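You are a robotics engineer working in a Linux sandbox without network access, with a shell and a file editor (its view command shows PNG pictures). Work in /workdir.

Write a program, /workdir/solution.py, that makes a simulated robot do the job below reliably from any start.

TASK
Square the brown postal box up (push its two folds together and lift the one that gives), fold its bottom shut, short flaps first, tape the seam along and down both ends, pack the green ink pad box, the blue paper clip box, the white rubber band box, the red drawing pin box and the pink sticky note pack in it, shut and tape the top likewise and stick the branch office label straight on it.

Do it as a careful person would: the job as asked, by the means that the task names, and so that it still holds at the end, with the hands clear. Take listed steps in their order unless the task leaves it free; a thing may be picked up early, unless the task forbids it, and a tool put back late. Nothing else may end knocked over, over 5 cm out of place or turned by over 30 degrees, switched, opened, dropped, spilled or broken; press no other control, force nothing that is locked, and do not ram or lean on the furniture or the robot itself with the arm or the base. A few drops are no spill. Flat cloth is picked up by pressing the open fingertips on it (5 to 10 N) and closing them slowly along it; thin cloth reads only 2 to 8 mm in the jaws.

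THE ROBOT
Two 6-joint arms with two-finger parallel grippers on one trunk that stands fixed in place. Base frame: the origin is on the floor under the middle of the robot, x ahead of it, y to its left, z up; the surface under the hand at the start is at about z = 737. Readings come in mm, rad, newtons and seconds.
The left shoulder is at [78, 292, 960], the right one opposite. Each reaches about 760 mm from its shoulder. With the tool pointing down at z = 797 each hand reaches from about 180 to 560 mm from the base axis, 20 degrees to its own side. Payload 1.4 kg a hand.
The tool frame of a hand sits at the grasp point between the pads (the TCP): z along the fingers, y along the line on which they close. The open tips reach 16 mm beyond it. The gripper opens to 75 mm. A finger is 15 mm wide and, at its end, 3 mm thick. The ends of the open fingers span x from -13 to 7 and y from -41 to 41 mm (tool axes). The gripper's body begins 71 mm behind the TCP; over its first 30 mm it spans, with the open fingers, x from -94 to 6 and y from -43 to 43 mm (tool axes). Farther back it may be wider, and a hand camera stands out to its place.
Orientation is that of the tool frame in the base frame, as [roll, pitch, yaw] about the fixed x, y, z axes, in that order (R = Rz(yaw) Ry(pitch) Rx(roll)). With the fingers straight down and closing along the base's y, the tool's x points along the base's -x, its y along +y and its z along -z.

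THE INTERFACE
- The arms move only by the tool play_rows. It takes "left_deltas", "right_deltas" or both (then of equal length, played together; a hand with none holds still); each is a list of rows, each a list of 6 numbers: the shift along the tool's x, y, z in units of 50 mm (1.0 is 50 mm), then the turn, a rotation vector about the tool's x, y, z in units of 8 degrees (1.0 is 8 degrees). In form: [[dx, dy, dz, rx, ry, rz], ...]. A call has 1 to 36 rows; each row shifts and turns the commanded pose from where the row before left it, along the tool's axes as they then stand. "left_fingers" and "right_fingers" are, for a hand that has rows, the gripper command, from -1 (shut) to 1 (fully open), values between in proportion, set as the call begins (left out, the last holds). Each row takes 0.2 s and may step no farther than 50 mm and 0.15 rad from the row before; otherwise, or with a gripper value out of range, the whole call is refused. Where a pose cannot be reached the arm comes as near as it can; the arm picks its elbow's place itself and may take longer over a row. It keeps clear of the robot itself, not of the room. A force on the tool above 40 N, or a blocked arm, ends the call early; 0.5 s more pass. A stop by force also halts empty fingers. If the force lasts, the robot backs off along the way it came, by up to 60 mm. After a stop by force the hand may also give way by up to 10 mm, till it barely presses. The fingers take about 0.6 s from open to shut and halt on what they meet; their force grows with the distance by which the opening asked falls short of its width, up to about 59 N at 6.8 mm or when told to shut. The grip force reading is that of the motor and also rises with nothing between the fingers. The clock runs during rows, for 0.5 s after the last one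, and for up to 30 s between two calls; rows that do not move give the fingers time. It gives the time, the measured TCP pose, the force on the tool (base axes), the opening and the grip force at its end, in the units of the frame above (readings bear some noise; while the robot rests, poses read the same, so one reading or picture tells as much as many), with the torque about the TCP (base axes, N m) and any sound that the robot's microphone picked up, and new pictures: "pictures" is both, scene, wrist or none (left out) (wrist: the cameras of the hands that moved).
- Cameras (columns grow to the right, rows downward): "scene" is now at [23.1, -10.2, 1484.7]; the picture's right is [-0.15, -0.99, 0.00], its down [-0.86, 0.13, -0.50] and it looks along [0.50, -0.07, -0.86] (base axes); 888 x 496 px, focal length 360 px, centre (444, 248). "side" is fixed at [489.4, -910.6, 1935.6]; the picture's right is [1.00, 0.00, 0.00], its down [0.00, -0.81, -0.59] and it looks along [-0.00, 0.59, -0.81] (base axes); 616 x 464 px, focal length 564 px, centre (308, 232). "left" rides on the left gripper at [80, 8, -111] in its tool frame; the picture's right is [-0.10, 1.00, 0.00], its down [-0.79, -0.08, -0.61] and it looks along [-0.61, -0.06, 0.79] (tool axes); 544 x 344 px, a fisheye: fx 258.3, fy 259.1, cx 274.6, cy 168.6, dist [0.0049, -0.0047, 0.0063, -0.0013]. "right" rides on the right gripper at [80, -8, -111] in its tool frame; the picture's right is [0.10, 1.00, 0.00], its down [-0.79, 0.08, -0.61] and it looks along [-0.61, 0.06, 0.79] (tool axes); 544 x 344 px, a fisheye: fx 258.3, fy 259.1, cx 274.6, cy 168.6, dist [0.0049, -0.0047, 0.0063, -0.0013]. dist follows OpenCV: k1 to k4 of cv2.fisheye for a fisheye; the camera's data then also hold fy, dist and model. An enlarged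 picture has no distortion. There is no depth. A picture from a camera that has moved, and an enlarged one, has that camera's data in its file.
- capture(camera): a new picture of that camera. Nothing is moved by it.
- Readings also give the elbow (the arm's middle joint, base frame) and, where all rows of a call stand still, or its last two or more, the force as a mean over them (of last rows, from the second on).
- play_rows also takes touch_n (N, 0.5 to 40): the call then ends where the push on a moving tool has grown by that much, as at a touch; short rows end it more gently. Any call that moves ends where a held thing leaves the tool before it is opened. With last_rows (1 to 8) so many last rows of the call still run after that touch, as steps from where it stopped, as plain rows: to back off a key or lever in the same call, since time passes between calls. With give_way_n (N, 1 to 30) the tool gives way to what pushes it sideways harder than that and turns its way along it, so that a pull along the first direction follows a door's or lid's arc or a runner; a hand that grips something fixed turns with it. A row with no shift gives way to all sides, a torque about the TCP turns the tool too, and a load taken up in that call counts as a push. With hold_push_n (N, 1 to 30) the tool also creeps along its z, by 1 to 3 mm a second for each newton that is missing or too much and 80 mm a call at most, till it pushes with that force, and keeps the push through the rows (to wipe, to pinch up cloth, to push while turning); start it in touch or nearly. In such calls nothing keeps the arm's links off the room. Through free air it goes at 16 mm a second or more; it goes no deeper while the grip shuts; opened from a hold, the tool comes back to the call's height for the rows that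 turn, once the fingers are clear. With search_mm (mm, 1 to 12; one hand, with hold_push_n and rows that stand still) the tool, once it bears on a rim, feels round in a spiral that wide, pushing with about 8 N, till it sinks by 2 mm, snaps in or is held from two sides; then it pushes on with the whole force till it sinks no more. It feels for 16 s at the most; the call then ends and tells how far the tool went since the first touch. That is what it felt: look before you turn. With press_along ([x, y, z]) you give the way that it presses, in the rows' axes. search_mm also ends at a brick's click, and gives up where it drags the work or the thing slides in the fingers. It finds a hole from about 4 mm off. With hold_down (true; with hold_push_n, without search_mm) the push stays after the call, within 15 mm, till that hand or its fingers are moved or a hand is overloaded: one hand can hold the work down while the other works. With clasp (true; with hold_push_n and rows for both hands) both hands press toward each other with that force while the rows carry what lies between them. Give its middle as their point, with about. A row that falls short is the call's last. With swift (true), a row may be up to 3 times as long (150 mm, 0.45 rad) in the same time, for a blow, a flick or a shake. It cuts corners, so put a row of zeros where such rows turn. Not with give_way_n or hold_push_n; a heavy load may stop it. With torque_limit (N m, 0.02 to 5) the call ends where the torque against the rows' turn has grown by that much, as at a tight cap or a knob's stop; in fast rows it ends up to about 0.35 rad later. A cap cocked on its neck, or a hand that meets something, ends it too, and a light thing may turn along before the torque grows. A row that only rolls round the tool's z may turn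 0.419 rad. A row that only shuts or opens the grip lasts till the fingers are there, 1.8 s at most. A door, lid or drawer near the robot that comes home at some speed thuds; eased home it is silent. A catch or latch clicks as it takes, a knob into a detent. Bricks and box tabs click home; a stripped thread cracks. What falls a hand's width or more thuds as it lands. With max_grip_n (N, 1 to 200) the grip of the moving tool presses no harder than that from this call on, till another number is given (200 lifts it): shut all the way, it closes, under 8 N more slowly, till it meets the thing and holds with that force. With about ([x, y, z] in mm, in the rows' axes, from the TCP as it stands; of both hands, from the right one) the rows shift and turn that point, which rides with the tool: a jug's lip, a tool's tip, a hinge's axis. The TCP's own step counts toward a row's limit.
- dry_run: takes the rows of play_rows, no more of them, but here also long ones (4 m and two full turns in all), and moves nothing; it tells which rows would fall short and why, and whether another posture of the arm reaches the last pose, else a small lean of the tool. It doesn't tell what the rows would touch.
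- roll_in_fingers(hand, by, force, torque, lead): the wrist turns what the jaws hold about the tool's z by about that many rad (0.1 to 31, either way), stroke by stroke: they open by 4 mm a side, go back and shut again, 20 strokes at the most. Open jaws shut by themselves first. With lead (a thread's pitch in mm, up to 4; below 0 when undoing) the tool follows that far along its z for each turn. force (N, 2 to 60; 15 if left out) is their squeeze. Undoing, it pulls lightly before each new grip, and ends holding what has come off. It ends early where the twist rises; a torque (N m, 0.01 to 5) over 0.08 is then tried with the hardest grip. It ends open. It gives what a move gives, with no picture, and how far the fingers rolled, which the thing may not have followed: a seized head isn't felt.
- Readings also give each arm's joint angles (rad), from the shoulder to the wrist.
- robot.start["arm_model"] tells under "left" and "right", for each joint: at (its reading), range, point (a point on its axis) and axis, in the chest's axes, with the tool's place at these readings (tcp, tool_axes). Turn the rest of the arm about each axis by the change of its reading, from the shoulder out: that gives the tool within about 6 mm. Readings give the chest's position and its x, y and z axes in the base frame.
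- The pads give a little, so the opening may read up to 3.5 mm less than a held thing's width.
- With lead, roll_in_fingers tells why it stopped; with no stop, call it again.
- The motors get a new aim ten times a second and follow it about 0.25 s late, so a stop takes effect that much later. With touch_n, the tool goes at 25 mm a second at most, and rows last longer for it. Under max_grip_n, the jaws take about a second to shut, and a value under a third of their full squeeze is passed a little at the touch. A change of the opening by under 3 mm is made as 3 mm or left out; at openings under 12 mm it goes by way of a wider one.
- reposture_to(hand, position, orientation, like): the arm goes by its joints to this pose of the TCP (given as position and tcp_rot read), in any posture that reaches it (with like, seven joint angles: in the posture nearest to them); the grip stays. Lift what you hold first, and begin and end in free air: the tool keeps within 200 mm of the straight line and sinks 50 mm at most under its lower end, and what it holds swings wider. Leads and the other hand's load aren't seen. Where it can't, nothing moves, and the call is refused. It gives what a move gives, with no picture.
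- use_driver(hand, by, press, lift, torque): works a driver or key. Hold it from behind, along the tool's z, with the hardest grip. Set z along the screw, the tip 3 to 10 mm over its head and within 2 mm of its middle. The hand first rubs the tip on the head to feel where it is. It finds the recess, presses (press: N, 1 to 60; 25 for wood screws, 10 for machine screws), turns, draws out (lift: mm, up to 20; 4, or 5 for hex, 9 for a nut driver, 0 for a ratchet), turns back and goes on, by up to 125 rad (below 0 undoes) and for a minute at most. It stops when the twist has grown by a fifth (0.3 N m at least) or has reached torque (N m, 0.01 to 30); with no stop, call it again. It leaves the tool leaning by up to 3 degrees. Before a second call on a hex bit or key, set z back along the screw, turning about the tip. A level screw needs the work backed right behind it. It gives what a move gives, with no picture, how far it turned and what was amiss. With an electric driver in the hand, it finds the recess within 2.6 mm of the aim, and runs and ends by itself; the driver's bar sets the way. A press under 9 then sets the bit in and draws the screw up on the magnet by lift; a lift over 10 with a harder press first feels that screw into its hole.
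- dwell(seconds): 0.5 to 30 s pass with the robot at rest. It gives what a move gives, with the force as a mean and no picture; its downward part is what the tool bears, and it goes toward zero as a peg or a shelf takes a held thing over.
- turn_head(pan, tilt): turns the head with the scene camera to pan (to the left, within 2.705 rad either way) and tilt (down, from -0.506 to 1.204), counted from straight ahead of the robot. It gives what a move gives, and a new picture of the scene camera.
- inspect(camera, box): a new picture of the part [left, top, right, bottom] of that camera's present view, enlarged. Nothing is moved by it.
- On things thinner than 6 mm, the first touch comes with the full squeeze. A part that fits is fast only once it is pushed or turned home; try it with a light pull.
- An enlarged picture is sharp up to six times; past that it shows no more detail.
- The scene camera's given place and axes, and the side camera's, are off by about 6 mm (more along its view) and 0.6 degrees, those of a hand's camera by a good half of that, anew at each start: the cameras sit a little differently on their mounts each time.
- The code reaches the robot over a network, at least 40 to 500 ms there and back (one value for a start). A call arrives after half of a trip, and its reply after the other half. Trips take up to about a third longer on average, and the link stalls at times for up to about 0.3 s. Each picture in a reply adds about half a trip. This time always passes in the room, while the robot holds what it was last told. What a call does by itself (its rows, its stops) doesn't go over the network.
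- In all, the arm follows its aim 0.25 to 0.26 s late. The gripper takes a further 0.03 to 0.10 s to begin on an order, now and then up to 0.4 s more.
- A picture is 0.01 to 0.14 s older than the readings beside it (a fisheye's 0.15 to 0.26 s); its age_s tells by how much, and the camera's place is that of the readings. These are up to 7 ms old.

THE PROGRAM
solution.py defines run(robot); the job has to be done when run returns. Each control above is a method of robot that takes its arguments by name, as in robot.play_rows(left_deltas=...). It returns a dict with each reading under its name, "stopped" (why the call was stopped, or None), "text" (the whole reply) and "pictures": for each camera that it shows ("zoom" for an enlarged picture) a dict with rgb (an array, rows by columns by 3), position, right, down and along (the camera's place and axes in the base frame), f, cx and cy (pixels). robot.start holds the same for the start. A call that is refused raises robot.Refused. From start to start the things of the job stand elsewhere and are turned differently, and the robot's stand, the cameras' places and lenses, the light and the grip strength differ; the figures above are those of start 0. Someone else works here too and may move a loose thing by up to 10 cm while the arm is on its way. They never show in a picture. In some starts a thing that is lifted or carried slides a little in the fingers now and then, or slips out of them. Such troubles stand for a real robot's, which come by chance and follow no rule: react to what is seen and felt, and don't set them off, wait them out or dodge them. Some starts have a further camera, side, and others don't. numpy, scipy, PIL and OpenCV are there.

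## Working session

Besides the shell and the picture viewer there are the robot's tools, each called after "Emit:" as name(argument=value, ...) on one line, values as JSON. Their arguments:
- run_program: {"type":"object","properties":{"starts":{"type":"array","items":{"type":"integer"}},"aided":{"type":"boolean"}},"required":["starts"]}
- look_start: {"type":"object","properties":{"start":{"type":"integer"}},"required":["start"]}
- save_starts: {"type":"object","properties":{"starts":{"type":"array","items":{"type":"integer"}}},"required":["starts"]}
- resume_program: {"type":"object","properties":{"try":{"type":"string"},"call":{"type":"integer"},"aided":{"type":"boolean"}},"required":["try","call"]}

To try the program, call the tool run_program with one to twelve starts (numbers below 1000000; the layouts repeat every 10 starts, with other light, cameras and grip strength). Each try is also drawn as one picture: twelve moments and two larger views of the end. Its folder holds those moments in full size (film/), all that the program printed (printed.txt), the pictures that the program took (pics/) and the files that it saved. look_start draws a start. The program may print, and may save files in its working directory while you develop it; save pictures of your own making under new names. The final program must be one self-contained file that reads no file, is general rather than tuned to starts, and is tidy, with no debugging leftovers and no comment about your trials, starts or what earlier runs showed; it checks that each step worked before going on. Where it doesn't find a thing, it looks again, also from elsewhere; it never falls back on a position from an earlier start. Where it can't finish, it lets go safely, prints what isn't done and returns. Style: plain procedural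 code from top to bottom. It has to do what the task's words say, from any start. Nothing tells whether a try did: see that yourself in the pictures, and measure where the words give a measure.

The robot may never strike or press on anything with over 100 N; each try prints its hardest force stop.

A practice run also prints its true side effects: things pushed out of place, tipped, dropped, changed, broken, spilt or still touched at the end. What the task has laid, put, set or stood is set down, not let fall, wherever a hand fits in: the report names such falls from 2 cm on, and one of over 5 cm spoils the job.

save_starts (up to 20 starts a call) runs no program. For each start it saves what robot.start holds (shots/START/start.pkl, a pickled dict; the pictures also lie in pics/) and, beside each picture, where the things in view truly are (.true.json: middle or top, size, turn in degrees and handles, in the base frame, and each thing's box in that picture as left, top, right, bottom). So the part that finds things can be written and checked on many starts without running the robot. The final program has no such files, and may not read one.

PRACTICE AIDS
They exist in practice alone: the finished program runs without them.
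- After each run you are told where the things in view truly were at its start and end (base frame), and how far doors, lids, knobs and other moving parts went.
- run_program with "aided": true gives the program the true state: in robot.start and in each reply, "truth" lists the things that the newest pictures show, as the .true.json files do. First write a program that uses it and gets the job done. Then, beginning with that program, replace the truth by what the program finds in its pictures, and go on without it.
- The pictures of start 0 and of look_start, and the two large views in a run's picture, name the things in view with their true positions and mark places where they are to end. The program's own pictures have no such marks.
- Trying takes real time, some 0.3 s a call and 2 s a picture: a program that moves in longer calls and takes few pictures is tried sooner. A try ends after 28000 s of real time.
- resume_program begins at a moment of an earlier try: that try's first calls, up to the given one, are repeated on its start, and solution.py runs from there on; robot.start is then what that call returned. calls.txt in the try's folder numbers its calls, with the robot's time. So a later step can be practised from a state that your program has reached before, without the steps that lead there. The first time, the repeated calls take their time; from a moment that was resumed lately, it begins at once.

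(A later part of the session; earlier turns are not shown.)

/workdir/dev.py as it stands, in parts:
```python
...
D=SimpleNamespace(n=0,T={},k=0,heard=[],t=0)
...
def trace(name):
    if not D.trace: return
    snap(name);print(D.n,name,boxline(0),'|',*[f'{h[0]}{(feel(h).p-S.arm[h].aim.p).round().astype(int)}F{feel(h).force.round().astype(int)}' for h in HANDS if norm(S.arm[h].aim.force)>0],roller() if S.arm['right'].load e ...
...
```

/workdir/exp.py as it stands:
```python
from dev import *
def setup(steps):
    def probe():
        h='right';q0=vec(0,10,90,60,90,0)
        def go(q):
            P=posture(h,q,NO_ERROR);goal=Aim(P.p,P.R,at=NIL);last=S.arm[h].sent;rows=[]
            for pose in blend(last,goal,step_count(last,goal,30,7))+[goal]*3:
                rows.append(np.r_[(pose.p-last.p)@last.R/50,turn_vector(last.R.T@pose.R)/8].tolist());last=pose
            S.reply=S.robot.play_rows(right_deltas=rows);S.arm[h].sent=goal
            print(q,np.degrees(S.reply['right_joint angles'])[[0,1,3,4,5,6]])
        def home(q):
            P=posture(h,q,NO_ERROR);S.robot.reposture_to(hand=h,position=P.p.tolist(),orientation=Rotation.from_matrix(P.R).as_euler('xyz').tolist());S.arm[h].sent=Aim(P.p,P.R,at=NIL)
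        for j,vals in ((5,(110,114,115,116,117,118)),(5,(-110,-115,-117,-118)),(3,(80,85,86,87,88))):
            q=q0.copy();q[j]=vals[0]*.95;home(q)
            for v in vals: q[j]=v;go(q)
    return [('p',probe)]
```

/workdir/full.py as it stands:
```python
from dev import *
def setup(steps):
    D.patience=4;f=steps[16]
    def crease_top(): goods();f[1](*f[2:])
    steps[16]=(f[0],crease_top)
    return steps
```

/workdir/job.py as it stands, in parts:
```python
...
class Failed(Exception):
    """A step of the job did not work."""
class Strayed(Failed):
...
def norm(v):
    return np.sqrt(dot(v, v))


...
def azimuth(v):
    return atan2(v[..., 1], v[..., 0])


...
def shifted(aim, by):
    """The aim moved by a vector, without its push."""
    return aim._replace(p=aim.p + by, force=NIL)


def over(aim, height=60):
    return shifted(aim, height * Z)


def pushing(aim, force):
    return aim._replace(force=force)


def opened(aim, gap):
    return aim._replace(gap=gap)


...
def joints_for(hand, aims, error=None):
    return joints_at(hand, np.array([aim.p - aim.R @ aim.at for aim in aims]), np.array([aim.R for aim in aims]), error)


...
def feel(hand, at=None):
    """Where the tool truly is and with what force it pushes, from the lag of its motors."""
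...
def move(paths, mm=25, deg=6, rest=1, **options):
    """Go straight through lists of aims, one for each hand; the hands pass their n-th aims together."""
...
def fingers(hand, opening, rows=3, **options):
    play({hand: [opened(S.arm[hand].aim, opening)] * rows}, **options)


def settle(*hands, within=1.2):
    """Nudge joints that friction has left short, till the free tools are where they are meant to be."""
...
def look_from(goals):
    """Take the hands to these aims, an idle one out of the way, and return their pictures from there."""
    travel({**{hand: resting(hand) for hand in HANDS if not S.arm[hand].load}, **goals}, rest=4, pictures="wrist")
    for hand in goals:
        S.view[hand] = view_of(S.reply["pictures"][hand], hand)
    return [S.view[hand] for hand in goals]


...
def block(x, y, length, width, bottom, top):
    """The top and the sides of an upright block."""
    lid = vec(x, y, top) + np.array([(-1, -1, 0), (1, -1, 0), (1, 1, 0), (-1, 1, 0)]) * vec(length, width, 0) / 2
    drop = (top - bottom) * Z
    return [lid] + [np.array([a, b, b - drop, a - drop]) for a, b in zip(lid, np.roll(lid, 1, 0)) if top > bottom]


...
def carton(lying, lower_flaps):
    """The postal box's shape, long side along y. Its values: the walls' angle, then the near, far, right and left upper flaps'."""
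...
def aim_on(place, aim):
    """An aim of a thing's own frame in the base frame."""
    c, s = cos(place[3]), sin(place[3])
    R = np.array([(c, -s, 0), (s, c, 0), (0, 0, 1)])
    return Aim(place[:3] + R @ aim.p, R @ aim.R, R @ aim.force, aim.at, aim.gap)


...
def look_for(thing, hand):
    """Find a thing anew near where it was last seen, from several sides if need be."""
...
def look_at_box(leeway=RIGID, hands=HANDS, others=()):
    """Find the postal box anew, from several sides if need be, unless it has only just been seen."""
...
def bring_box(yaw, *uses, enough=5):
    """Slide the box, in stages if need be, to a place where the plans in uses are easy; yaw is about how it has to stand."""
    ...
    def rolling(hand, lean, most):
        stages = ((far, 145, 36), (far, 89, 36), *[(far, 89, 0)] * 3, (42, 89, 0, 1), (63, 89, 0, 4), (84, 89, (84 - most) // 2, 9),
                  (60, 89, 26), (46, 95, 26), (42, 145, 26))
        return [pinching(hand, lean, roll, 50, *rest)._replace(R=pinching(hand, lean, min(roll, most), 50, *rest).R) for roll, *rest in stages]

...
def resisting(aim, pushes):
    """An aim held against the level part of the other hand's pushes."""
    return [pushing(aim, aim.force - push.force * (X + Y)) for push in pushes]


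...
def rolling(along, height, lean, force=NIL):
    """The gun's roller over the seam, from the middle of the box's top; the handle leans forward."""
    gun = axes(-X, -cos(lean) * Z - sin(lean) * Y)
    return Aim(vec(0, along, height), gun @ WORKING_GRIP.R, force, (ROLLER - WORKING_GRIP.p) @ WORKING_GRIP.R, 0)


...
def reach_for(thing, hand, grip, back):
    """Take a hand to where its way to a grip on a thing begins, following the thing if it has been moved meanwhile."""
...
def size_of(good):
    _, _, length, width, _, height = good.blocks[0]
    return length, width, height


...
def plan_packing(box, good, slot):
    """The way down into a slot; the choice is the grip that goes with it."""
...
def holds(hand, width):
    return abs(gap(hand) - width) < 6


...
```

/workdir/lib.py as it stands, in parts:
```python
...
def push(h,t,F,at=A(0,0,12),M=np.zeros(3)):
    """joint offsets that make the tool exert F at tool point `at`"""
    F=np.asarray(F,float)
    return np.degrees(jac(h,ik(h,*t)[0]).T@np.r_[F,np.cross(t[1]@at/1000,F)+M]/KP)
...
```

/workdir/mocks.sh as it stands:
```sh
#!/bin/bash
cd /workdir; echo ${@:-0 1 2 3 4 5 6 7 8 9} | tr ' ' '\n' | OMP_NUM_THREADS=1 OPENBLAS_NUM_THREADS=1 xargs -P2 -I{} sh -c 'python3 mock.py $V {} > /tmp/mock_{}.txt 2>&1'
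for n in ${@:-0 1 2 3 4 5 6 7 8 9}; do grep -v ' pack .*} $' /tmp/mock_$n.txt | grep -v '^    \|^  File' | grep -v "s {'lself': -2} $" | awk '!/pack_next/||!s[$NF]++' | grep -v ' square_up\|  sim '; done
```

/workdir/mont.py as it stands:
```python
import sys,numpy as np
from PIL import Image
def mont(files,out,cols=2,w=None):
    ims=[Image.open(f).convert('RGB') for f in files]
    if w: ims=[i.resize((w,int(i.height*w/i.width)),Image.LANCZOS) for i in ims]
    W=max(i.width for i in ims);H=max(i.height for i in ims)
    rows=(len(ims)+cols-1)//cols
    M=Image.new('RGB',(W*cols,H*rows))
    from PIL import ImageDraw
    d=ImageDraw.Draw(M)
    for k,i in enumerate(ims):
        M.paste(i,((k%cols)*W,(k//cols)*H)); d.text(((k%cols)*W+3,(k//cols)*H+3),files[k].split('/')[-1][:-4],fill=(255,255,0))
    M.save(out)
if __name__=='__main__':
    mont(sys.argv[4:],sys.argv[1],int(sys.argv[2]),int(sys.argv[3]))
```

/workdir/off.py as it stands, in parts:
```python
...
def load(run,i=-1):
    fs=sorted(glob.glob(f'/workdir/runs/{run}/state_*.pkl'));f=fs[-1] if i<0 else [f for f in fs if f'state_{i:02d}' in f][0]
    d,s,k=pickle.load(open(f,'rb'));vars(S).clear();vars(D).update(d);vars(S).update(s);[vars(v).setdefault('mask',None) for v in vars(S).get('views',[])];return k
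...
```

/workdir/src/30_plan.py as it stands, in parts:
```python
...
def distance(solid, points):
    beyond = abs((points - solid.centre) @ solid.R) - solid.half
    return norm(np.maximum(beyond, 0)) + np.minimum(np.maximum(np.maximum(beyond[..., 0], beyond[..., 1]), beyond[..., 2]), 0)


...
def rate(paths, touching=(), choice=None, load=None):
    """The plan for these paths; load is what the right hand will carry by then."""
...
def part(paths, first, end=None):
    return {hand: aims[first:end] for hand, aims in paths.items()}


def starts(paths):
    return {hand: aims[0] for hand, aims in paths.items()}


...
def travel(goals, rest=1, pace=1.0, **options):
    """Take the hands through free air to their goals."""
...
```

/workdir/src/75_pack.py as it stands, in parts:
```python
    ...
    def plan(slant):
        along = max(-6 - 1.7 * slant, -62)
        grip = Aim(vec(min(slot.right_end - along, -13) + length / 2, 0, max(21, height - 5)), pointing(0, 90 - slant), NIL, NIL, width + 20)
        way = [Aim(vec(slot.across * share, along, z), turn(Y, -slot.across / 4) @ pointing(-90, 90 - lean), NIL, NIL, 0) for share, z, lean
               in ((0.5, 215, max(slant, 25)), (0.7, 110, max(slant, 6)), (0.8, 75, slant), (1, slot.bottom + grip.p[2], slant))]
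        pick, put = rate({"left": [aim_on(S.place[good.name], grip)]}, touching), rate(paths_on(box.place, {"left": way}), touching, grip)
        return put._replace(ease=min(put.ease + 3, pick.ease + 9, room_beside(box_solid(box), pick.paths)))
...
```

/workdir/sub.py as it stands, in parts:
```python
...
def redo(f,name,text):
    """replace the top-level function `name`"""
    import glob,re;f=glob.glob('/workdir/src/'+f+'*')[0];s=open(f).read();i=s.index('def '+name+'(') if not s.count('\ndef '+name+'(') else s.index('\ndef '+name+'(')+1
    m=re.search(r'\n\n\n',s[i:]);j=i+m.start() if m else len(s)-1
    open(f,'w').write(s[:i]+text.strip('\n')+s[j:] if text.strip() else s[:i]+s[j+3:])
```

```bash
cd /workdir; cp full.py exp.py; ./ed <<'EOF'
sub('20','np.clip(q, JOINT_MIN, JOINT_MAX), NO_ERROR','np.clip(q, JOINT_MIN + 1.5, JOINT_MAX - 1.5), NO_ERROR')
sub('55','def carton(lying, lower_flaps):','def carton(lying, lower_flaps, taped=False):')
sub('55','''        quads = np.array(quads).transpose(2, 0, 1, 3)
''','''        if taped:
            quads.append([corner + 0 * slant for corner in block(0, 0, 48, 226, 47.3, 47.3)[0]])
        quads = np.array(quads).transpose(2, 0, 1, 3)
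''')
sub('55','def box_solid(box):','''def shut(box):
    """Whether the long upper flaps stay down, which they do only when taped."""
    return min(box.angles[1:3]) > 70


def box_solid(box):''')
sub('55','fits = [(fit(views, carton(box.lying, box.lower_flaps), np','fits = [(fit(views, carton(box.lying, box.lower_flaps, shut(box)), np')
sub('70','min(S.box.angles[1:3]) < 75 or','not shut(S.box) or')
sub('70','''    return rate({"right": aims + [over(aim) for aim in aims]}, (GUN.name, "table"), grip, NOTHING)''','''    plan = rate({"right": aims + [over(aim) for aim in aims]}, (GUN.name, "table"), grip, NOTHING)
    return plan._replace(ease=min(plan.ease, *[distance(S.solids["robot"][0], aim.p) - 88 for aim in aims]))''')
sub('70','''    move({"left": [shifted(hold, midway + rise * Z) for rise in (60, 30)] + [hold]}, mm=8)''','''    move({"left": [shifted(hold, midway + rise * Z) for rise in (60, 0 if shut(S.box) else 30)] + [hold]}, mm=8)''')
sub('70','ON_END, ON_TOP, TAB = 4.5 * Y, Y - 6 * Z, 55','ON_END, ON_TOP, TAB = 6.5 * Y, Y - 7 * Z, 57')
sub('70','rolling(101, 12, 30','rolling(100, 12, 30')
sub('70','resisting(hold, leg)','resisting(hold, leg, 0.55)')
sub('64','''def resisting(aim, pushes):
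    """An aim held against the level part of the other hand's pushes."""
    return [pushing(aim, aim.force - push.force * (X + Y)) for push in pushes]''','''def resisting(aim, pushes, share=1.0):
    """An aim held against a share of the level part of the other hand's pushes."""
    return [pushing(aim, aim.force - share * push.force * (X + Y)) for push in pushes]''')
EOF
cat src/75_pack.py; sed -n '/== 9/,/== 16/p' runs/102_start29/out.txt | cut -c1-220
```

```text
# ---------------------------------------------------------------- packing
# The hand is nearly as long as the box, so its slant settles where along the box it sets a thing down.

FLOOR, PACKED_END = 7.5, -99
Slot = namedtuple("Slot", "slants across right_end bottom")


def size_of(good):
    _, _, length, width, _, height = good.blocks[0]
    return length, width, height


def packing_order():
    """The goods and their slots: two at the box's right end, the two nearest in its middle, and the last on top."""
    by_distance = sorted(GOODS, key=lambda good: norm(S.place[good.name][:3] - SHOULDER["left"]))
    first, second, last = sorted(by_distance[2:], key=size_of)
    slanting = (35, 41)
    ends = [(first, Slot(slanting, -33, PACKED_END, FLOOR)), (second, Slot(slanting, 33, PACKED_END, FLOOR))]
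    middles = [(good, Slot(range(0, int((80 - size_of(other)[0]) / 1.7), 3), slot.across, PACKED_END + size_of(other)[0] + 9, FLOOR))
               for good, (other, slot) in zip(by_distance[1::-1], ends)]
    return ends + middles + [(last, Slot(slanting, 26, PACKED_END, FLOOR + size_of(second)[2]))]


def room_beside(solid, paths):
    """The least room between a solid and an empty hand and its arm on their path."""
    (hand, aims), = paths.items()
    centres, radii = cover(hand, joints_for(hand, aims)[0], [aim.gap for aim in aims], NOTHING)
    return (distance(solid, centres) - radii)[:, 4:].min()


def plan_packing(box, good, slot):
    """The way down into a slot; the choice is the grip that goes with it."""
    length, width, height = size_of(good)
    touching = [other.name for other in GOODS] + ["box", "table"]

    def plan(slant):
        along = max(-6 - 1.7 * slant, -62)
        grip = Aim(vec(min(slot.right_end - along, -13) + length / 2, 0, max(21, height - 5)), pointing(0, 90 - slant), NIL, NIL, width + 20)
        way = [Aim(vec(slot.across * share, along, z), turn(Y, -slot.across / 4) @ pointing(-90, 90 - lean), NIL, NIL, 0) for share, z, lean
               in ((0.5, 215, max(slant, 25)), (0.7, 110, max(slant, 6)), (0.8, 75, slant), (1, slot.bottom + grip.p[2], slant))]
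        pick, put = rate({"left": [aim_on(S.place[good.name], grip)]}, touching), rate(paths_on(box.place, {"left": way}), touching, grip)
        return put._replace(ease=min(put.ease + 3, pick.ease + 9, room_beside(box_solid(box), pick.paths)))
    return easiest(map(plan, slot.slants))


def plan_all_packing(box):
    return Plan(min(plan_packing(box, good, slot).ease for good, slot in S.packing), {})


def holds(hand, width):
    return abs(gap(hand) - width) < 6


def pack_next():
    good, slot = S.packing[0]
    width = size_of(good)[1]
    look_at_box(8 * FLAPS, hands=("left",))
    bring_box(azimuth(S.home), plan_all_packing, enough=0)
    _, paths, grip = plan_packing(S.box, good, slot)
    aim = reach_for(good, "left", grip, 65 * Z)
    move({"left": [over(aim, 30), aim]}, mm=15)
    settle("left")
    fingers("left", 0, rows=5, max_grip_n=22)
    print("   gap", gap("left"))  # DEV
    if not holds("left", width):
        move({"left": [aim, over(aim)]})
        raise Failed(f"the fingers missed the {good.name}")
    S.arm["left"].load = Load(good, grip, 0.6, -grip.p @ grip.R, np.array([np.r_[(15 * Z - grip.p) @ grip.R, 30]]))
    del S.solids[good.name]
    move({"left": [over(S.arm["left"].aim, 70)]}, mm=15, rest=0)
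    travel(starts(paths))
    move(part(paths, 1, 3), mm=12)
    settle("left")
    goal = paths["left"][-1]
    move({"left": [over(goal, 4), pushing(goal, -1.5 * Z)]}, mm=7)
    print("   down", grip.p, feel("left").p - goal.p, feel("left").force)  # DEV
    trace("in")  # DEV
    if astray("left") > 25 or not holds("left", width):
        raise Failed(f"the {good.name} did not go into the box")
    S.arm["left"].load = None
    del S.packing[0]
    move({"left": [opened(goal, width + 8)]}, rest=2, max_grip_n=200)
    move({"left": [opened(aim, width + 8) for aim in [over(goal, 22)] + paths["left"][-2::-1]]}, mm=14, rest=0)
   tape [0 0 1] 1.0 1.4   tape [0 0 1] 1.0 1.5   tape [0 1 0] 1.0 1.5== 9 overturn call 186 t 534.6
   box [ 479 -145   49   90   90   90   90   90] moved [-1  0  0] q 0.27  188    true [4.6 5.9 2.8] yaw+0.8 w=89 bb=90 fb=90 lb=90 rb=90
   box [ 480 -145   49   90   90   90   90   90] moved [0 0 0] q 0.29  190    true [4.4 6.2 2.8] yaw+0.5 w=89 bb=90 fb=90 lb=90 rb=90
   span 9.8   span 5.0   span 4.1   span 4.4195 carried [13.4 -4.8  4.9] yaw-22.0 w=89 bb=90 fb=90 lb=89 rb=89 | l[-8  1 -6]F[ 0 -7  2] r[ 9 -3  6]F[ 0  8 -1] 
   box [ 491 -145   24   90   90   90   90   90] moved [ 4 -2 -1] q 0.28  198    true [1.9 7.7 2.8] yaw+0.8 w=89 bb=90 fb=90 lb=89 rb=89
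   box [ 491 -146   24   90   90   90   90   90] moved [ 0 -1  0] q 0.34  200    true [2.3 8.5 2.8] yaw+0.8 w=89 bb=90 fb=90 lb=89 rb=89
   span 1.7   span 1.0   span 0.8   span 0.5205 carried [  4.9  33.7 -70.3] yaw-3.7 w=89 fb=90 lb=89 rb=89 | l[-2 -1  3]F[ 4 -8  0] r[-1  1  3]F[-4  8 -1] 
   box [ 484 -120   20   90    0    0    0    0] moved [ 2  3 -4] q 0.33  208    true [0.4 8.3 2.9] yaw+0.4 w=89 fb=90 lb=89 rb=89
== 10 set_for_packing call 207 t 598.6
   box [ 485 -117   20   90    0    0    0    0] moved [1 2 0] q 0.28  210    true [-1.5  6.4  3. ] yaw+0.5 w=89 lb=89
   span 11.1   span 8.3   span 8.7   span 8.5215 carried [-15.7 140.1   2.9] yaw-26.9 w=89 lb=89 rb=89 | l[ 4  4 -1]F[-5 -6  1] r[ 5 -5  2]F[ 5  8 -1] 
   box [422   0  -7  90   0   0   0   0] moved [ 5 -3 -3] q 0.32  218    true [-3.7  5.5  2.9] yaw+0.5 w=89 lb=89 rb=89
== 11 pack_next call 217 t 633.3
   find pink  [526.1 172.1 745.2 -11.5] m 0.79 q 0.31
   stays [1.7 1.3 3.  1.5] q 0.35
   gap 38.9
   down [-11.   0.  27.] [-2.3  3.   0.3] [ 0.4 -1.3 -2.8]
232 in [-3.7  5.6  2.7] yaw+0.5 w=89 bb=90 fb=90 lb=89 rb=89 | l[-2  3  0]F[ 0 -1 -3] 
== 12 pack_next call 234 t 672.5
   box [419   0  -7  90   3  -1   0   0] moved [-3  0  0] q 0.32  236    true [-4.2  5.3  2.9] yaw+0.6 w=89 bb=90 lb=89 rb=89
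   find white [616.7 153.7 748.6 -11.6] m 0.82 q 0.43
   stays [0.8 3.7 0.3 1. ] q 0.38
   gap 46.4
   down [-2.  0. 25.] [-2.8  4.3  0. ] [ 1.1 -1.4 -2.8]
251 in [-4.2  5.3  2.7] yaw+0.6 w=89 bb=90 fb=90 lb=89 rb=89 | l[-3  4  0]F[ 1 -1 -3] 
== 13 pack_next call 253 t 714.4
   box [423  -1  -7  90   3  -1  -1   1] moved [ 4 -1  0] q 0.29  255    true [-3.6  5.6  2.9] yaw+0.5 w=89 bb=90 fb=90 rb=89
   find blue  [460.9 276.  746.9 -10.6] m 0.79 q 0.42
   stays [-1.3  1.1  2.6  0.1] q 0.48
   gap 0.0
Trouble with packing thing 3 of 5: the fingers missed the blue paper clip box.
264   in pack_next
265 trouble [-3.5  5.7  2.8] yaw+0.5 w=89 fb=90 lb=89 | 
   box [423  -7  -8  90   3  -2   5  -4] moved [ 0 -7  0] q 0.28  269    true [-4.3 12.4  2.9] yaw+0.9 w=89 bb=90 fb=90 lb=89
   ease 5
   find blue  [459.  212.4 744.8 -10.9] m 0.83 q 0.37
   find blue  [458.  215.1 751.8 -11.3] m 0.81 q 0.35
   stays [ 1.2  1.8 -1.8  0.4] q 0.42
   gap 0.0
Trouble with packing thing 3 of 5: the fingers missed the blue paper clip box.
279   in pack_next
280 trouble [-4.2 12.4  2.9] yaw+0.9 w=89 fb=90 lb=89 | 
   box [423  -7  -8  90   3  -3   5  -4] moved [0 0 0] q 0.28  284    true [-4.4 12.   2.9] yaw+1.0 w=89 bb=90 fb=90 lb=89
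   ease 5
   find blue  [466.5 252.7 748.9  -9.4] m 0.78 q 0.42
   find blue  [467.1 253.2 746.6  -9.7] m 0.82 q 0.42
   stays [-1.5  0.5  3.   0.1] q 0.47
   gap 45.8
   down [ 4.  0. 21.] [ 4.7 -5.7  7.6] [-0.4  0.7 -4.1]
301 in [-5.5 11.2  2.7] yaw+1.6 w=89 bb=90 fb=90 lb=89 rb=89 | l[ 5 -6  8]F[ 0  1 -4] 
== 14 pack_next call 303 t 819.2
   box [421  -8  -7  90   3  -2   5  -4] moved [-3 -1  1] q 0.26  305    true [-2.9 12.8  3. ] yaw+0.4 w=89 bb=90
   find red d [434.5 147.2 746.9 -10.2] m 0.71 q 0.21
   find red d [435.3 149.4 750.7 -11.1] m 0.64 q 0.28
   stays [-1.3  0.9 -0.8  0.7] q 0.37
   gap 34.4
Trouble with packing thing 4 of 5: the fingers missed the red drawing pin box.
315   in pack_next
316 trouble [ 3.2 15.9  5.2] yaw-2.5 TILT2 w=89 fb=90 lb=89 ft=-5 | 
   box [430  -3 -12  90   2   0   3   1] moved [ 9  5 -5] q 0.31  320    true [-2.8  7.2  3. ] yaw+0.5 w=89 bb=90 lb=89
   box [432   1 -11  90   2   0   3   1] moved [2 3 0] q 0.24  322    true [-4.1  3.4  2.9] yaw+0.4 w=89 bb=90 lb=89 rb=89
   span 7.0   span 3.5   span 1.4   span 1.9327 carried [  7.2 -28.6   2.8] yaw-12.8 w=89 bb=90 lb=89 rb=89 | l[-6  6 -9]F[-2 -9  0] r[ 15 -10  -4]F[0 4 3] 
   box [433 -39 -25  90   2   0   3   1] moved [ 22 -11 -16] q 0.31  330    true [-4.6  5.3  2.9] yaw+0.3 w=89 lb=89 rb=89
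Trouble with packing thing 4 of 5: the box did not come along.
330   in pack_next bring_box carry
331 trouble [-4.6  5.3  3. ] yaw+0.2 w=89 rb=89 | 
   box [433 -39 -25  90   3  -1  -1  -1] moved [0 0 0] q 0.32  335    true [-4.5  5.7  2.9] yaw+0.3 w=89 bb=90 rb=89
   ease 1
   find red d [434.2 148.4 748.  -11.3] m 0.69 q 0.27
   stays [0.7 1.4 1.4 1.1] q 0.41
   gap 43.0
   down [16.  0. 23.] [-2.8  2.   1. ] [ 1.  -0.4 -3.1]
351 in [-4.5  5.7  2.6] yaw+0.3 w=89 bb=90 fb=90 lb=89 rb=89 | l[-3  2  1]F[ 1  0 -3] 
== 15 pack_next call 353 t 929.5
   box [433 -39 -25  90   3   0   0  -1] moved [0 1 0] q 0.32  355    true [-4.3  5.1  2.9] yaw+0.3 w=89 bb=90 fb=90
   find green [566.4 247.3 744.1 -10.8] m 0.69 q 0.42
   stays [-0.2  2.1  3.   2. ] q 0.45
   gap 50.4
   down [ 5.  0. 21.] [-3.3  2.  -0.9] [ 0.7 -0.7 -1.6]
371 in [-4.2  5.   2.8] yaw+0.3 w=89 bb=90 fb=90 rb=89 | l[-3  2 -1]F[ 1 -1 -2] 
== 16 crease_top call 373 t 971.6
```

```bash
cd /workdir; python3 - <<'EOF'
from off import *
for n in (218,236,255,269,284,305,320,335):
    views,a,S.box,S.table,T,n=pickle.load(open(f'runs/102_start29/fit_{n}.pkl','rb'))
    print(n,*[f"{g.name[:2]}{vec(*T[g.name]['centre']).astype(int)}{T[g.name]['yaw']:.0f}@{T[g.name]['n']}" for g in GOODS])
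print(T['goods board'])
EOF
sed -n '254,281p' runs/102_start29/calls.txt | tr '\n' ';'; ls runs/102_start29/pics | grep png | sed -n '150,200p' | tr '\n' ' '
```

```text
218 gr[562 263 764]-100@218 bl[453 282 766]-100@218 wh[614 163 768]-100@218 re[434 194 767]-100@218 pi[521 179 769]-100@218
236 gr[562 263 764]-100@236 bl[453 282 766]-100@236 wh[614 163 768]-100@236 re[434 194 767]-100@236 pi[376 -59 768]175@236
255 gr[562 263 764]-100@255 bl[453 282 766]-100@255 wh[444 -62 767]173@255 re[434 194 767]-100@255 pi[378 -59 768]175@255
269 gr[560 255 764]-98@269 bl[454 220 766]-100@269 wh[444 -62 767]173@269 re[434 178 767]-100@269 pi[378 -59 768]175@269
284 gr[560 255 764]-98@284 bl[460 259 766]-99@284 wh[444 -62 767]173@284 re[430 155 767]-99@284 pi[378 -59 768]175@284
305 gr[560 255 764]-98@305 bl[393   2 763]173@305 wh[445 -64 767]171@305 re[430 155 767]-99@305 pi[378 -61 768]175@305
320 gr[560 255 764]-98@320 bl[402   4 763]168@320 wh[449 -66 767]167@320 re[430 155 767]-99@320 pi[382 -57 768]171@320
335 gr[560 255 764]-98@335 bl[405 -26 763]154@335 wh[ 434 -105  767]153@335 re[430 155 767]-99@335 pi[371 -81 768]157@335
{'name': 'goods board', 'centre': [532.0, 213.0, 749.0], 'size': [180.0, 270.0, 8.0], 'yaw': -98.0, 'tilt': 0, 'foot_top_z': [745.0, 753.0], 'n': 328}
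254 718.8 s play_rows;255 719.2 s inspect;256 723.9 s play_rows;257 724.3 s inspect;258 727.3 s play_rows;259 729.7 s play_rows;260 730.8 s play_rows;261 732.0 s play_rows;262 733.1 s play_rows;263 738.4 s play_rows;264 740.8 s play_rows;265 741.0 s inspect;266 742.4 s play_rows;267 743.5 s play_rows;268 747.1 s play_rows;269 747.6 s inspect;270 752.0 s play_rows;271 752.4 s inspect;272 755.4 s play_rows;273 758.5 s play_rows;274 760.9 s play_rows;275 762.0 s play_rows;276 763.2 s play_rows;277 764.3 s play_rows;278 769.6 s play_rows;279 772.0 s play_rows;280 772.2 s inspect;281 773.6 s play_rows;276_left.png 276_right.png 277_zoom.png 278_left.png 278_right.png 280_zoom.png 281_left.png 281_right.png 293_zoom.png 296_left.png 296_right.png 298_zoom.png 299_left.png 299_right.png 300_zoom.png 301_left.png 301_right.png 308_zoom.png 311_left.png 311_right.png 312_zoom.png 313_left.png 313_right.png 314_zoom.png 315_left.png 315_right.png 316_left.png 316_right.png 324_zoom.png 327_left.png 327_right.png 328_zoom.png 329_left.png 329_right.png 330_zoom.png 331_left.png 331_right.png 332_left.png 332_right.png 346_zoom.png 349_left.png 349_right.png 350_zoom.png 351_left.png 351_right.png 352_zoom.png 353_left.png 353_right.png 354_left.png 354_right.png 362_zoom.png 
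```

```bash
cd /workdir; P=runs/102_start29/pics; python3 mont.py a 3 500 $P/278_left.png $P/281_left.png $P/296_left.png $P/299_left.png $P/301_left.png $P/311_left.png; python3 - <<'EOF'
from off import *
load('102_start29',13)
print(D.T['goods board'],S.table,S.place[BLUE_BOX.name])
g,s=S.packing[0];p=plan_packing(S.box,g,s);print(p.choice,p.ease)
print(S.arm['left'].error)
EOF
cat src/40_camera.py | sed -n '55,90p'
```

```text
{'name': 'goods board', 'centre': [533.0, 223.0, 749.0], 'size': [180.0, 270.0, 8.0], 'yaw': -100.0, 'tilt': 0, 'foot_top_z': [745.0, 753.0], 'n': 245} 741.8759038792216 [458.6 277.8 749.7 -11.1]
Aim(p=array([ 4.,  0., 21.]), R=array([[-1.,  0.,  0.],
       [ 0.,  1.,  0.],
       [-0.,  0., -1.]]), force=array([0., 0., 0.]), at=array([0., 0., 0.]), gap=66) 8.37649323350135
[[-0.3  0.6  0.5 -1.9 -2.8 -0.2]
 [-1.8 -2.7  0.5 -0.2  0.1  0. ]
 [ 1.3  1.7  1.7  0.1 -1.1  0. ]]
        depth = radius / np.tan(angle)
    return unit(np.concatenate([flat, depth[..., None]], -1))


def sample(image, pixels):
    """The image's values at a two-dimensional array of pixels."""
    return cv2.remap(image, pixels.clip(-9, 9999).astype(np.float32), None, cv2.INTER_LINEAR)


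def close_up(camera, point, radius):
    """A new, enlarged picture of what lies round a point."""
    whole = S.view[camera]
    size = vec(*whole.rgb.shape[1::-1])
    half = size / 2 * min(1, 2 * whole.focal[0] * radius / norm(point - whole.p) / size[1])
    middle = np.clip(project(whole, point), half, size - half)
    reply = S.robot.inspect(camera=camera, box=[int(value) for value in np.r_[middle - half, middle + half]])
    return view_of(reply["pictures"]["zoom"], camera)


def looking_at(point, reach, heading, dip, roll):
    """The aim that shows a point clear of the fingers, seen along a heading and dip, the camera on the side roll."""
    ray = cos(dip) * level(heading) - sin(dip) * Z
    return Aim(point - reach * ray, axes(ray, level(roll)) @ turn(Y, 20), at=CAMERA_SEAT)


def resting(hand):
    pose = posture(hand, vec(-8 - 8 * SIDE[hand], -35, 125, 50, 90, 0))
    return Aim(pose.p, pose.R, at=NIL)


def look_from(goals):
    """Take the hands to these aims, an idle one out of the way, and return their pictures from there."""
    travel({**{hand: resting(hand) for hand in HANDS if not S.arm[hand].load}, **goals}, rest=4, pictures="wrist")
    for hand in goals:
        S.view[hand] = view_of(S.reply["pictures"][hand], hand)
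    return [S.view[hand] for hand in goals]Traceback (most recent call last):
    format = EXTENSION[ext]
             ~~~~~~~~~^^^^^
KeyError: ''

The above exception was the direct cause of the following exception:

Traceback (most recent call last):
  File "/workdir/mont.py", line 15, in <module>
    mont(sys.argv[4:],sys.argv[1],int(sys.argv[2]),int(sys.argv[3]))
    ~~~~^^^^^^^^^^^^^^^^^^^^^^^^^^^^^^^^^^^^^^^^^^^^^^^^^^^^^^^^^^^^
  File "/workdir/mont.py", line 13, in mont
    M.save(out)
    ~~~~~~^^^^^
ValueError: unknown file extension: 
```

View /workdir/v/a.png

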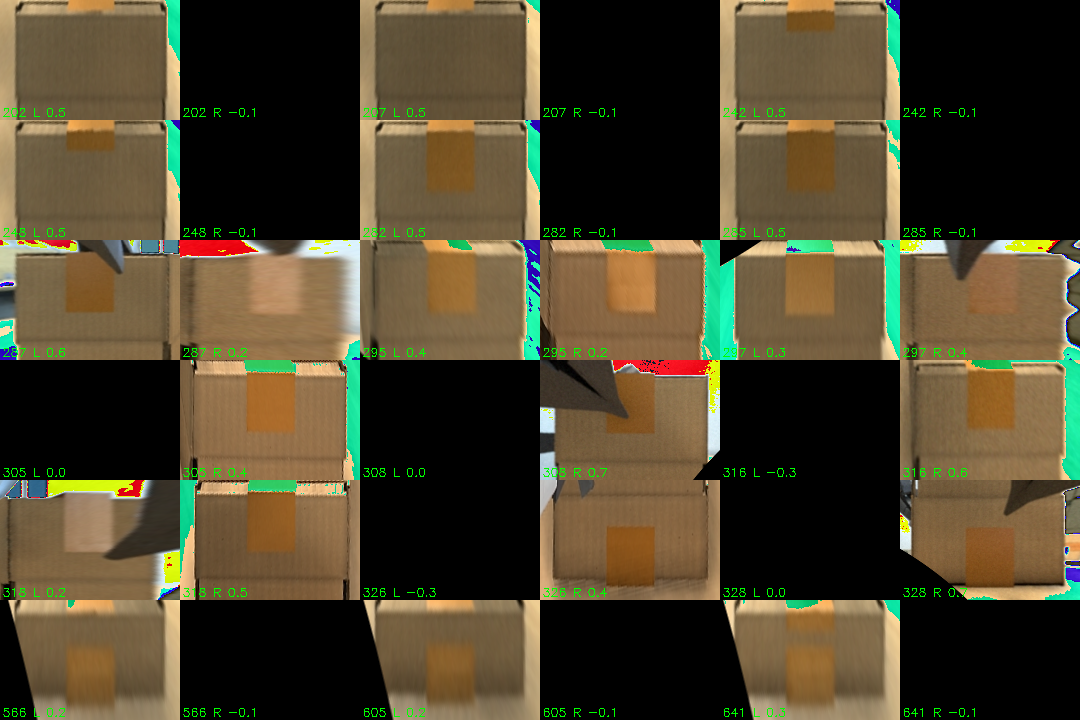

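```bash
cd /workdir; P=runs/102_start29/pics; python3 mont.py v/a.png 3 480 $P/278_left.png $P/281_left.png $P/293_zoom.png $P/299_left.png $P/301_left.png $P/308_zoom.png
```

```text
(no output)
```

View /workdir/v/a.png

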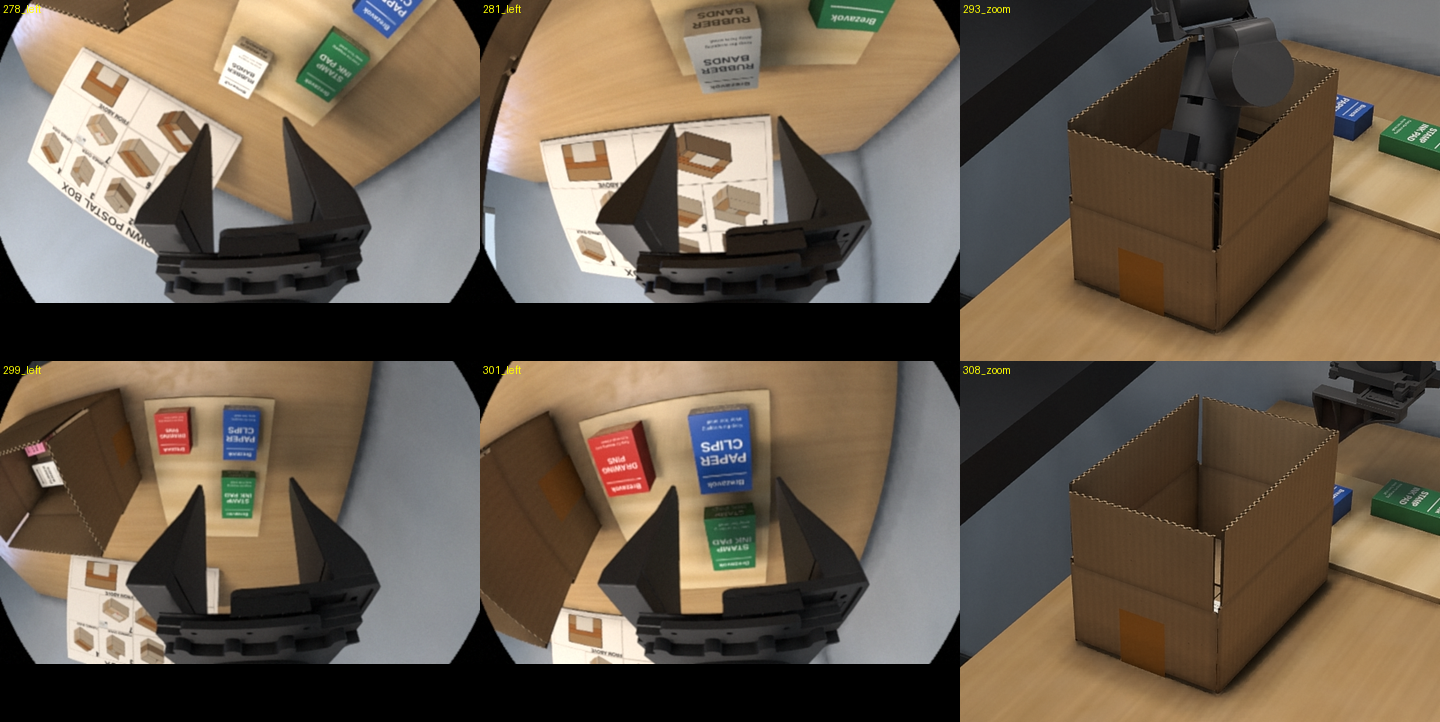

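```bash
cd /workdir; cat src/80_label.py; grep -n "holds(\|reach_for(" src/*.py
```

```text
# ---------------------------------------------------------------- labelling
# Aims are in the label's frame. It is taken by the end that overhangs its feeder.

def label_grip(heading, roll, dip):
    point = vec(-41 - min(abs(heading) / 6, 7), -20 * sin(heading) ** 3, LABEL_HEIGHT + 1)
    return Aim(point, turn(Y, dip) @ pointing(heading, 0, roll), NIL, TIP - 3 * X, 30)


def dip_of(grip):
    """By how much a grip bends the label's end up."""
    return np.degrees(np.arccos(abs(grip.R[2, 1])))


def peeling(grip):
    return [shifted(grip, vec(-32, 0, 12)), grip] + [opened(shifted(grip, vec(x, 0, z)), 0) for x, z in ((0, 25), (-10, 60), (-20, 130))]


def laying(grip):
    """The label's free end comes down first; the fingers then slide off the other end."""
    slopes = np.linspace(dip_of(grip) + 14, dip_of(grip) / 3.5, 3)
    down = [opened(shifted(grip, vec(96 * (1 - cos(slope)), 0, 96 * sin(slope))), 0) for slope in slopes]
    return [over(down[0], 35), *down] + [opened(shifted(down[-1], vec(x, 0, z)), 10) for x, z in ((0, 0), (-32, 0), (-36, 25))]


def hanging_label(grip):
    """The label's two halves as they droop from the fingers, in the tool's frame."""
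    slopes = dip_of(grip) + vec(8, 21)[:, None]
    spine = np.cumsum([NIL, *(57 - grip.p[0]) / 2 * (cos(slopes) * X - sin(slopes) * Z)], 0)
    return np.array([(a - 38 * Y, b - 38 * Y, b + 38 * Y, a + 38 * Y) for a, b in zip(spine, spine[1:])]) @ grip.R + grip.at


def rubbing(place, tool):
    """Shut fingertips press the label's free end down, then rub all over it."""
    spots = [(35, 8), (-49, 8), (-49, 27), (49, 27), (49, -9), (-49, -9), (-49, -27), (49, -27), (49, 8)]
    return [Aim(spot_on(place, vec(x, y, LABEL_HEIGHT + 1)), tool, -6 * Z, TIP + 5 * X, 0) for x, y in spots]


def plan_labelling(box):
    """The label goes lengthwise on the far flap. The choice is its place, and the grips in taking and in laying it."""
    def picking(grip):
        plan = rate(paths_on(S.place[LABEL.name], {"right": peeling(grip)}), (LABEL.name, "box"), grip)
        return plan._replace(ease=min(plan.ease, room_beside(box_solid(box), plan.paths)))

    def putting(grip, place):
        plan = rate(paths_on(place, {"right": laying(grip)}), ("box",), (place, grip))
        return plan._replace(ease=min(plan.ease, room_beside(box_solid(box), plan.paths) + 12))

    def plan(*style):
        grips = [label_grip(*style, dip) for dip in (24, 34, 44, 52)]
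        places = [np.r_[spot_on(box.place, vec(31, 0, 95 - LABEL_HEIGHT)), box.place[3] + way] for way in (90, -90)]
        pick, put = easiest(map(picking, grips)), easiest(itertools.starmap(putting, itertools.product(grips, places)))
        if min(pick.ease, put.ease) < -4:
            return Plan(min(pick.ease, put.ease), {})
        rubs = (rubbing(put.choice[0], pointing(*pose)) for pose in by_preference((-60, -30, -90, 0, -120, 30), (55, 42, 30)))
        rub = easiest(rate({"left": aims, "right": put.paths["right"][3:4] + [resting("right")] * (len(aims) - 1)}, ("box",)) for aims in rubs)
        S.style = style, dip_of(pick.choice), dip_of(put.choice[1]), put.choice[0][3] - box.place[3]  # DEV
        return Plan(min(pick.ease, put.ease, rub.ease), {**rub.paths, **put.paths}, (pick.choice, *put.choice))
    # Coming from the side, the fingers' broad backs have to face away from the feeder.
    styles = itertools.product(sorted(range(-77, 78, 7), key=abs), (90, -90))
    return easiest(plan(heading, roll) for heading, roll in styles if heading * roll < 45 * 90)


def take_label(grip):
    reach_for(LABEL, "right", grip, peeling(grip)[0].p - grip.p + 45 * Z)
    way = [aim_on(S.place[LABEL.name], aim) for aim in peeling(grip)]
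    move({"right": way[:2]}, mm=10)
    settle("right")
    fingers("right", 0, rows=5, max_grip_n=200)
    move({"right": way[2:]}, mm=8)


def lay_label():
    look_for(LABEL, "right")
    look_at_box()
    bring_box(azimuth(S.home) + 15, plan_labelling, enough=0)
    _, paths, (first_grip, place, grip) = feasible(plan_labelling(S.box))
    print("   style", S.style)  # DEV
    take_label(first_grip)
    faces, arm, pressing = hanging_label(grip), S.arm["right"], paths["left"][0]
    arm.load = Load(LABEL, grip, 0, NIL, np.pad(faces[:, 1:3].reshape(-1, 3), ((0, 0), (0, 1)), constant_values=15))
    travel({"right": paths["right"][0]}, pace=0.7)
    tool = feel("right", NIL)
    blank = tool.p + (0.8 * faces[:, 1:3] + 0.2 * faces.mean((0, 1))).reshape(-1, 3) @ tool.R.T
    views = look_at({"left": blank.mean(0)}, 220) + [close_up("scene", blank.mean(0), 130)]
    values, _, quality = seat_in_jaws(views, faces, vec(6, 6, 6, 20))
    print("   label seat", values[4:], "q %.2f white %.2f" % (quality, whiteness(views, blank)))  # DEV
    trace("label")  # DEV
    arm.load = None
    if whiteness(views, blank) < 0.3:
        raise Failed("the label is not in the fingers")
    way = [reseated(aim, values[4:] * (quality > 0.25 and abs(values[7]) > 2)) for aim in paths["right"]]
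    move({"right": way[:4]}, mm=7)
    travel({"left": over(pressing, 50)}, rest=0)
    move({"left": [over(pressing, 0), pressing]}, mm=10)
    S.place[LABEL.name], S.rubbing = place, pressing.R
    move({"right": way[4:5]}, rest=2)
    move({"right": way[5:]}, mm=7)
    travel({"right": resting("right")})


def whiteness(views, points):
    """How much these points look like the label's paper, in the view that shows them best."""
    return max(sample(cv2.dilate(np.float32(likeness(view, WHITE) * ~arm_mask(view)), np.ones((7, 7))), project(view, points[None])).mean() for view in views)


def stick_label():
    if S.rubbing is None:
        lay_label()
    strokes = rubbing(S.place[LABEL.name], S.rubbing)
    if norm(S.arm["left"].aim.p - strokes[0].p) > 1:
        travel({"left": over(strokes[0], 50), "right": resting("right")})
    move({"left": [over(strokes[0], 0), *strokes, over(strokes[-1], 0), over(strokes[-1], 50)]}, mm=10)
    centre = spot_on(S.place[LABEL.name], LABEL_HEIGHT * Z)
    views = look_at({hand: centre for hand in HANDS}, 300) + [close_up("scene", centre, 200)]
    place = find(LABEL, views, S.place[LABEL.name][:3], 60) if fit_box(views, RIGID, 40, 15) else None
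    trace("labelled")  # DEV
    if place is None or abs(wrap(place[3] - S.box.place[3], 90)) > 5:
        raise Failed("the label is not seen to lie straight on the box")
src/70_tape.py:86:def reach_for(thing, hand, grip, back):
src/70_tape.py:103:    aim = reach_for(GUN, "right", grip, 70 * Z)
src/75_pack.py:50:def holds(hand, width):
src/75_pack.py:60:    aim = reach_for(good, "left", grip, 65 * Z)
src/75_pack.py:65:    if not holds("left", width):
src/75_pack.py:78:    if astray("left") > 25 or not holds("left", width):
src/80_label.py:64:    reach_for(LABEL, "right", grip, peeling(grip)[0].p - grip.p + 45 * Z)
```

```bash
cd /workdir; ./ed <<'EOF'
redo('70','reach_for','''def reach_for(thing, hand, grip, back):
    """Take a hand to where its way to a grip on a thing begins, and see that the thing has stayed where it was."""
    planned = S.place[thing.name]
    for _ in range(2):
        look_for(thing, hand)
        expected = S.place[thing.name]
        if norm(expected - planned) > 20:
            raise Failed(f"the {thing.name} has been moved")
        if joints_for(hand, [aim_on(expected, grip)])[1][0] < -6:
            raise Failed(f"the {thing.name} lies out of this grip's reach")
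        views = look_from({hand: aim_on(expected, shifted(grip, back))})
        place, _, quality = fit(views, lambda _: np.array([thing.faces]), expected, vec(20, 20, 3, 10), 600)
        print("   stays", place - expected, "q %.2f" % quality)  # DEV
        if quality > 0.22 and norm(place - expected) < 7:
            break
    return aim_on(expected, grip)
''')
redo('75','holds','''def holds(good):
    """Whether the left fingers have a good, which may have come to lie on its side."""
    return min(abs(gap("left") + 1 - size) for size in size_of(good)[1:]) < 4.5
''')
redo('75','pack_next','''def put_in(good, slot):
    bring_box(azimuth(S.home), plan_all_packing, enough=0)
    _, paths, grip = plan_packing(S.box, good, slot)
    aim = reach_for(good, "left", grip, 65 * Z)
    move({"left": [over(aim, 30), aim]}, mm=15)
    settle("left")
    fingers("left", 0, rows=5, max_grip_n=22)
    print("   gap", gap("left"))  # DEV
    if not holds(good):
        move({"left": [aim, over(aim)]})
        raise Failed(f"the fingers missed the {good.name}")
    S.arm["left"].load = Load(good, grip, 0.6, -grip.p @ grip.R, np.array([np.r_[(15 * Z - grip.p) @ grip.R, 30]]))
    del S.solids[good.name]
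    move({"left": [over(S.arm["left"].aim, 70)]}, mm=15, rest=0)
    travel(starts(paths))
    move(part(paths, 1, 3), mm=12)
    settle("left")
    goal = paths["left"][-1]
    move({"left": [over(goal, 4), pushing(goal, -1.5 * Z)]}, mm=7)
    short, loose = feel("left").p - goal.p, gap("left") + 9
    print("   down", grip.p, short, feel("left").force)  # DEV
    trace("in")  # DEV
    if norm(short[:2]) > 25 or slot.bottom + short[2] + size_of(good)[2] > 84 or not holds(good):
        raise Failed(f"the {good.name} did not go into the box")
    S.arm["left"].load, S.place[good.name] = None, np.r_[goal.p[:2], S.table, 0]
    goal = over(goal, max(0, short[2] - 3))
    move({"left": [opened(goal, loose)]}, rest=2, max_grip_n=200)
    move({"left": [opened(aim, loose) for aim in [over(goal, 22)] + paths["left"][-2::-1]]}, mm=14, rest=0)


def packed(good):
    """Whether a good is in the box. One that has left the fingers near its rim or beside it is looked for."""
    def depth():
        return -distance(box_solid(S.box), S.place[good.name][:3] + 70 * Z)
    look_at_box(8 * FLAPS, hands=("left",))
    if good.name not in S.solids and depth() < 25:
        try:
            look_for(good, "left")
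        except Failed:
            return depth() > -100  # so near to the box, only its walls can hide it
    return depth() > 0


def pack_next():
    good, slot = S.packing[0]
    if not packed(good):
        put_in(good, slot)
    if not packed(good):
        raise Failed(f"the {good.name} lies beside the box")
    S.solids.pop(good.name, None)
    del S.packing[0]
''')
sub('90','ATTEMPTS = 4','ATTEMPTS = 6')
EOF
./mocks.sh | grep -v "16 crease.*box\|label.*branch" | cut -c1-200 | tail -30
```

```text
L 0 [417. -60. 736.  -9.]
  9 overturn [70 90  1] 22s  3lq6-@0
L 1 [568. 119. 744.  25.]
L 2 [469. 143. 748.  14.]
  7 turn_for_taping [-28 -72  54] 4s  2edge
L 3 [478.  71. 750. -12.]
  20 turn_for_taping [-47  69  92] 12s  4rq6+@1
L 4 [556. 168. 730.  10.]
  2 stand_up [ -94 -106   -2] 14s  1lq4-@0
  3 crease_short_flap [ -94 -106   -2] 5s  4rreach@0
  4 crease_short_flap [ -94 -106   -2] 0s  4rreach@0
  5 fold_near_flap [ -94 -106   -2] 1s  4rreach@0
  7 turn_for_taping [ -45 -106   58] 13s  4tape
  9 overturn [ 37  55 -11] 5s  4lq5-@8
L 5 [402.  53. 732.   7.]
  2 stand_up [-42 -42 -13] 27s  4r:rob@0
  7 turn_for_taping [ 29 -73  54] 7s  4rq3+@0
L 6 [457. -46. 742.   3.]
L 7 [441. -59. 730. -15.]
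  9 overturn [11 74  7] 6s  4lq5-@8
  20 turn_for_taping [-16 -37  52] 22s  4r:rob@6
  21 tape_seam [-16 -37  52] 1s  4r:rob@6
L 8 [458. -89. 734. -21.]
L 9 [ 481. -118.  739.   -4.]
  7 turn_for_taping [ 10 -19  49] 1s  4rreach@10
  20 turn_for_taping [-16  77  50] 5s  4lq6+@8
```

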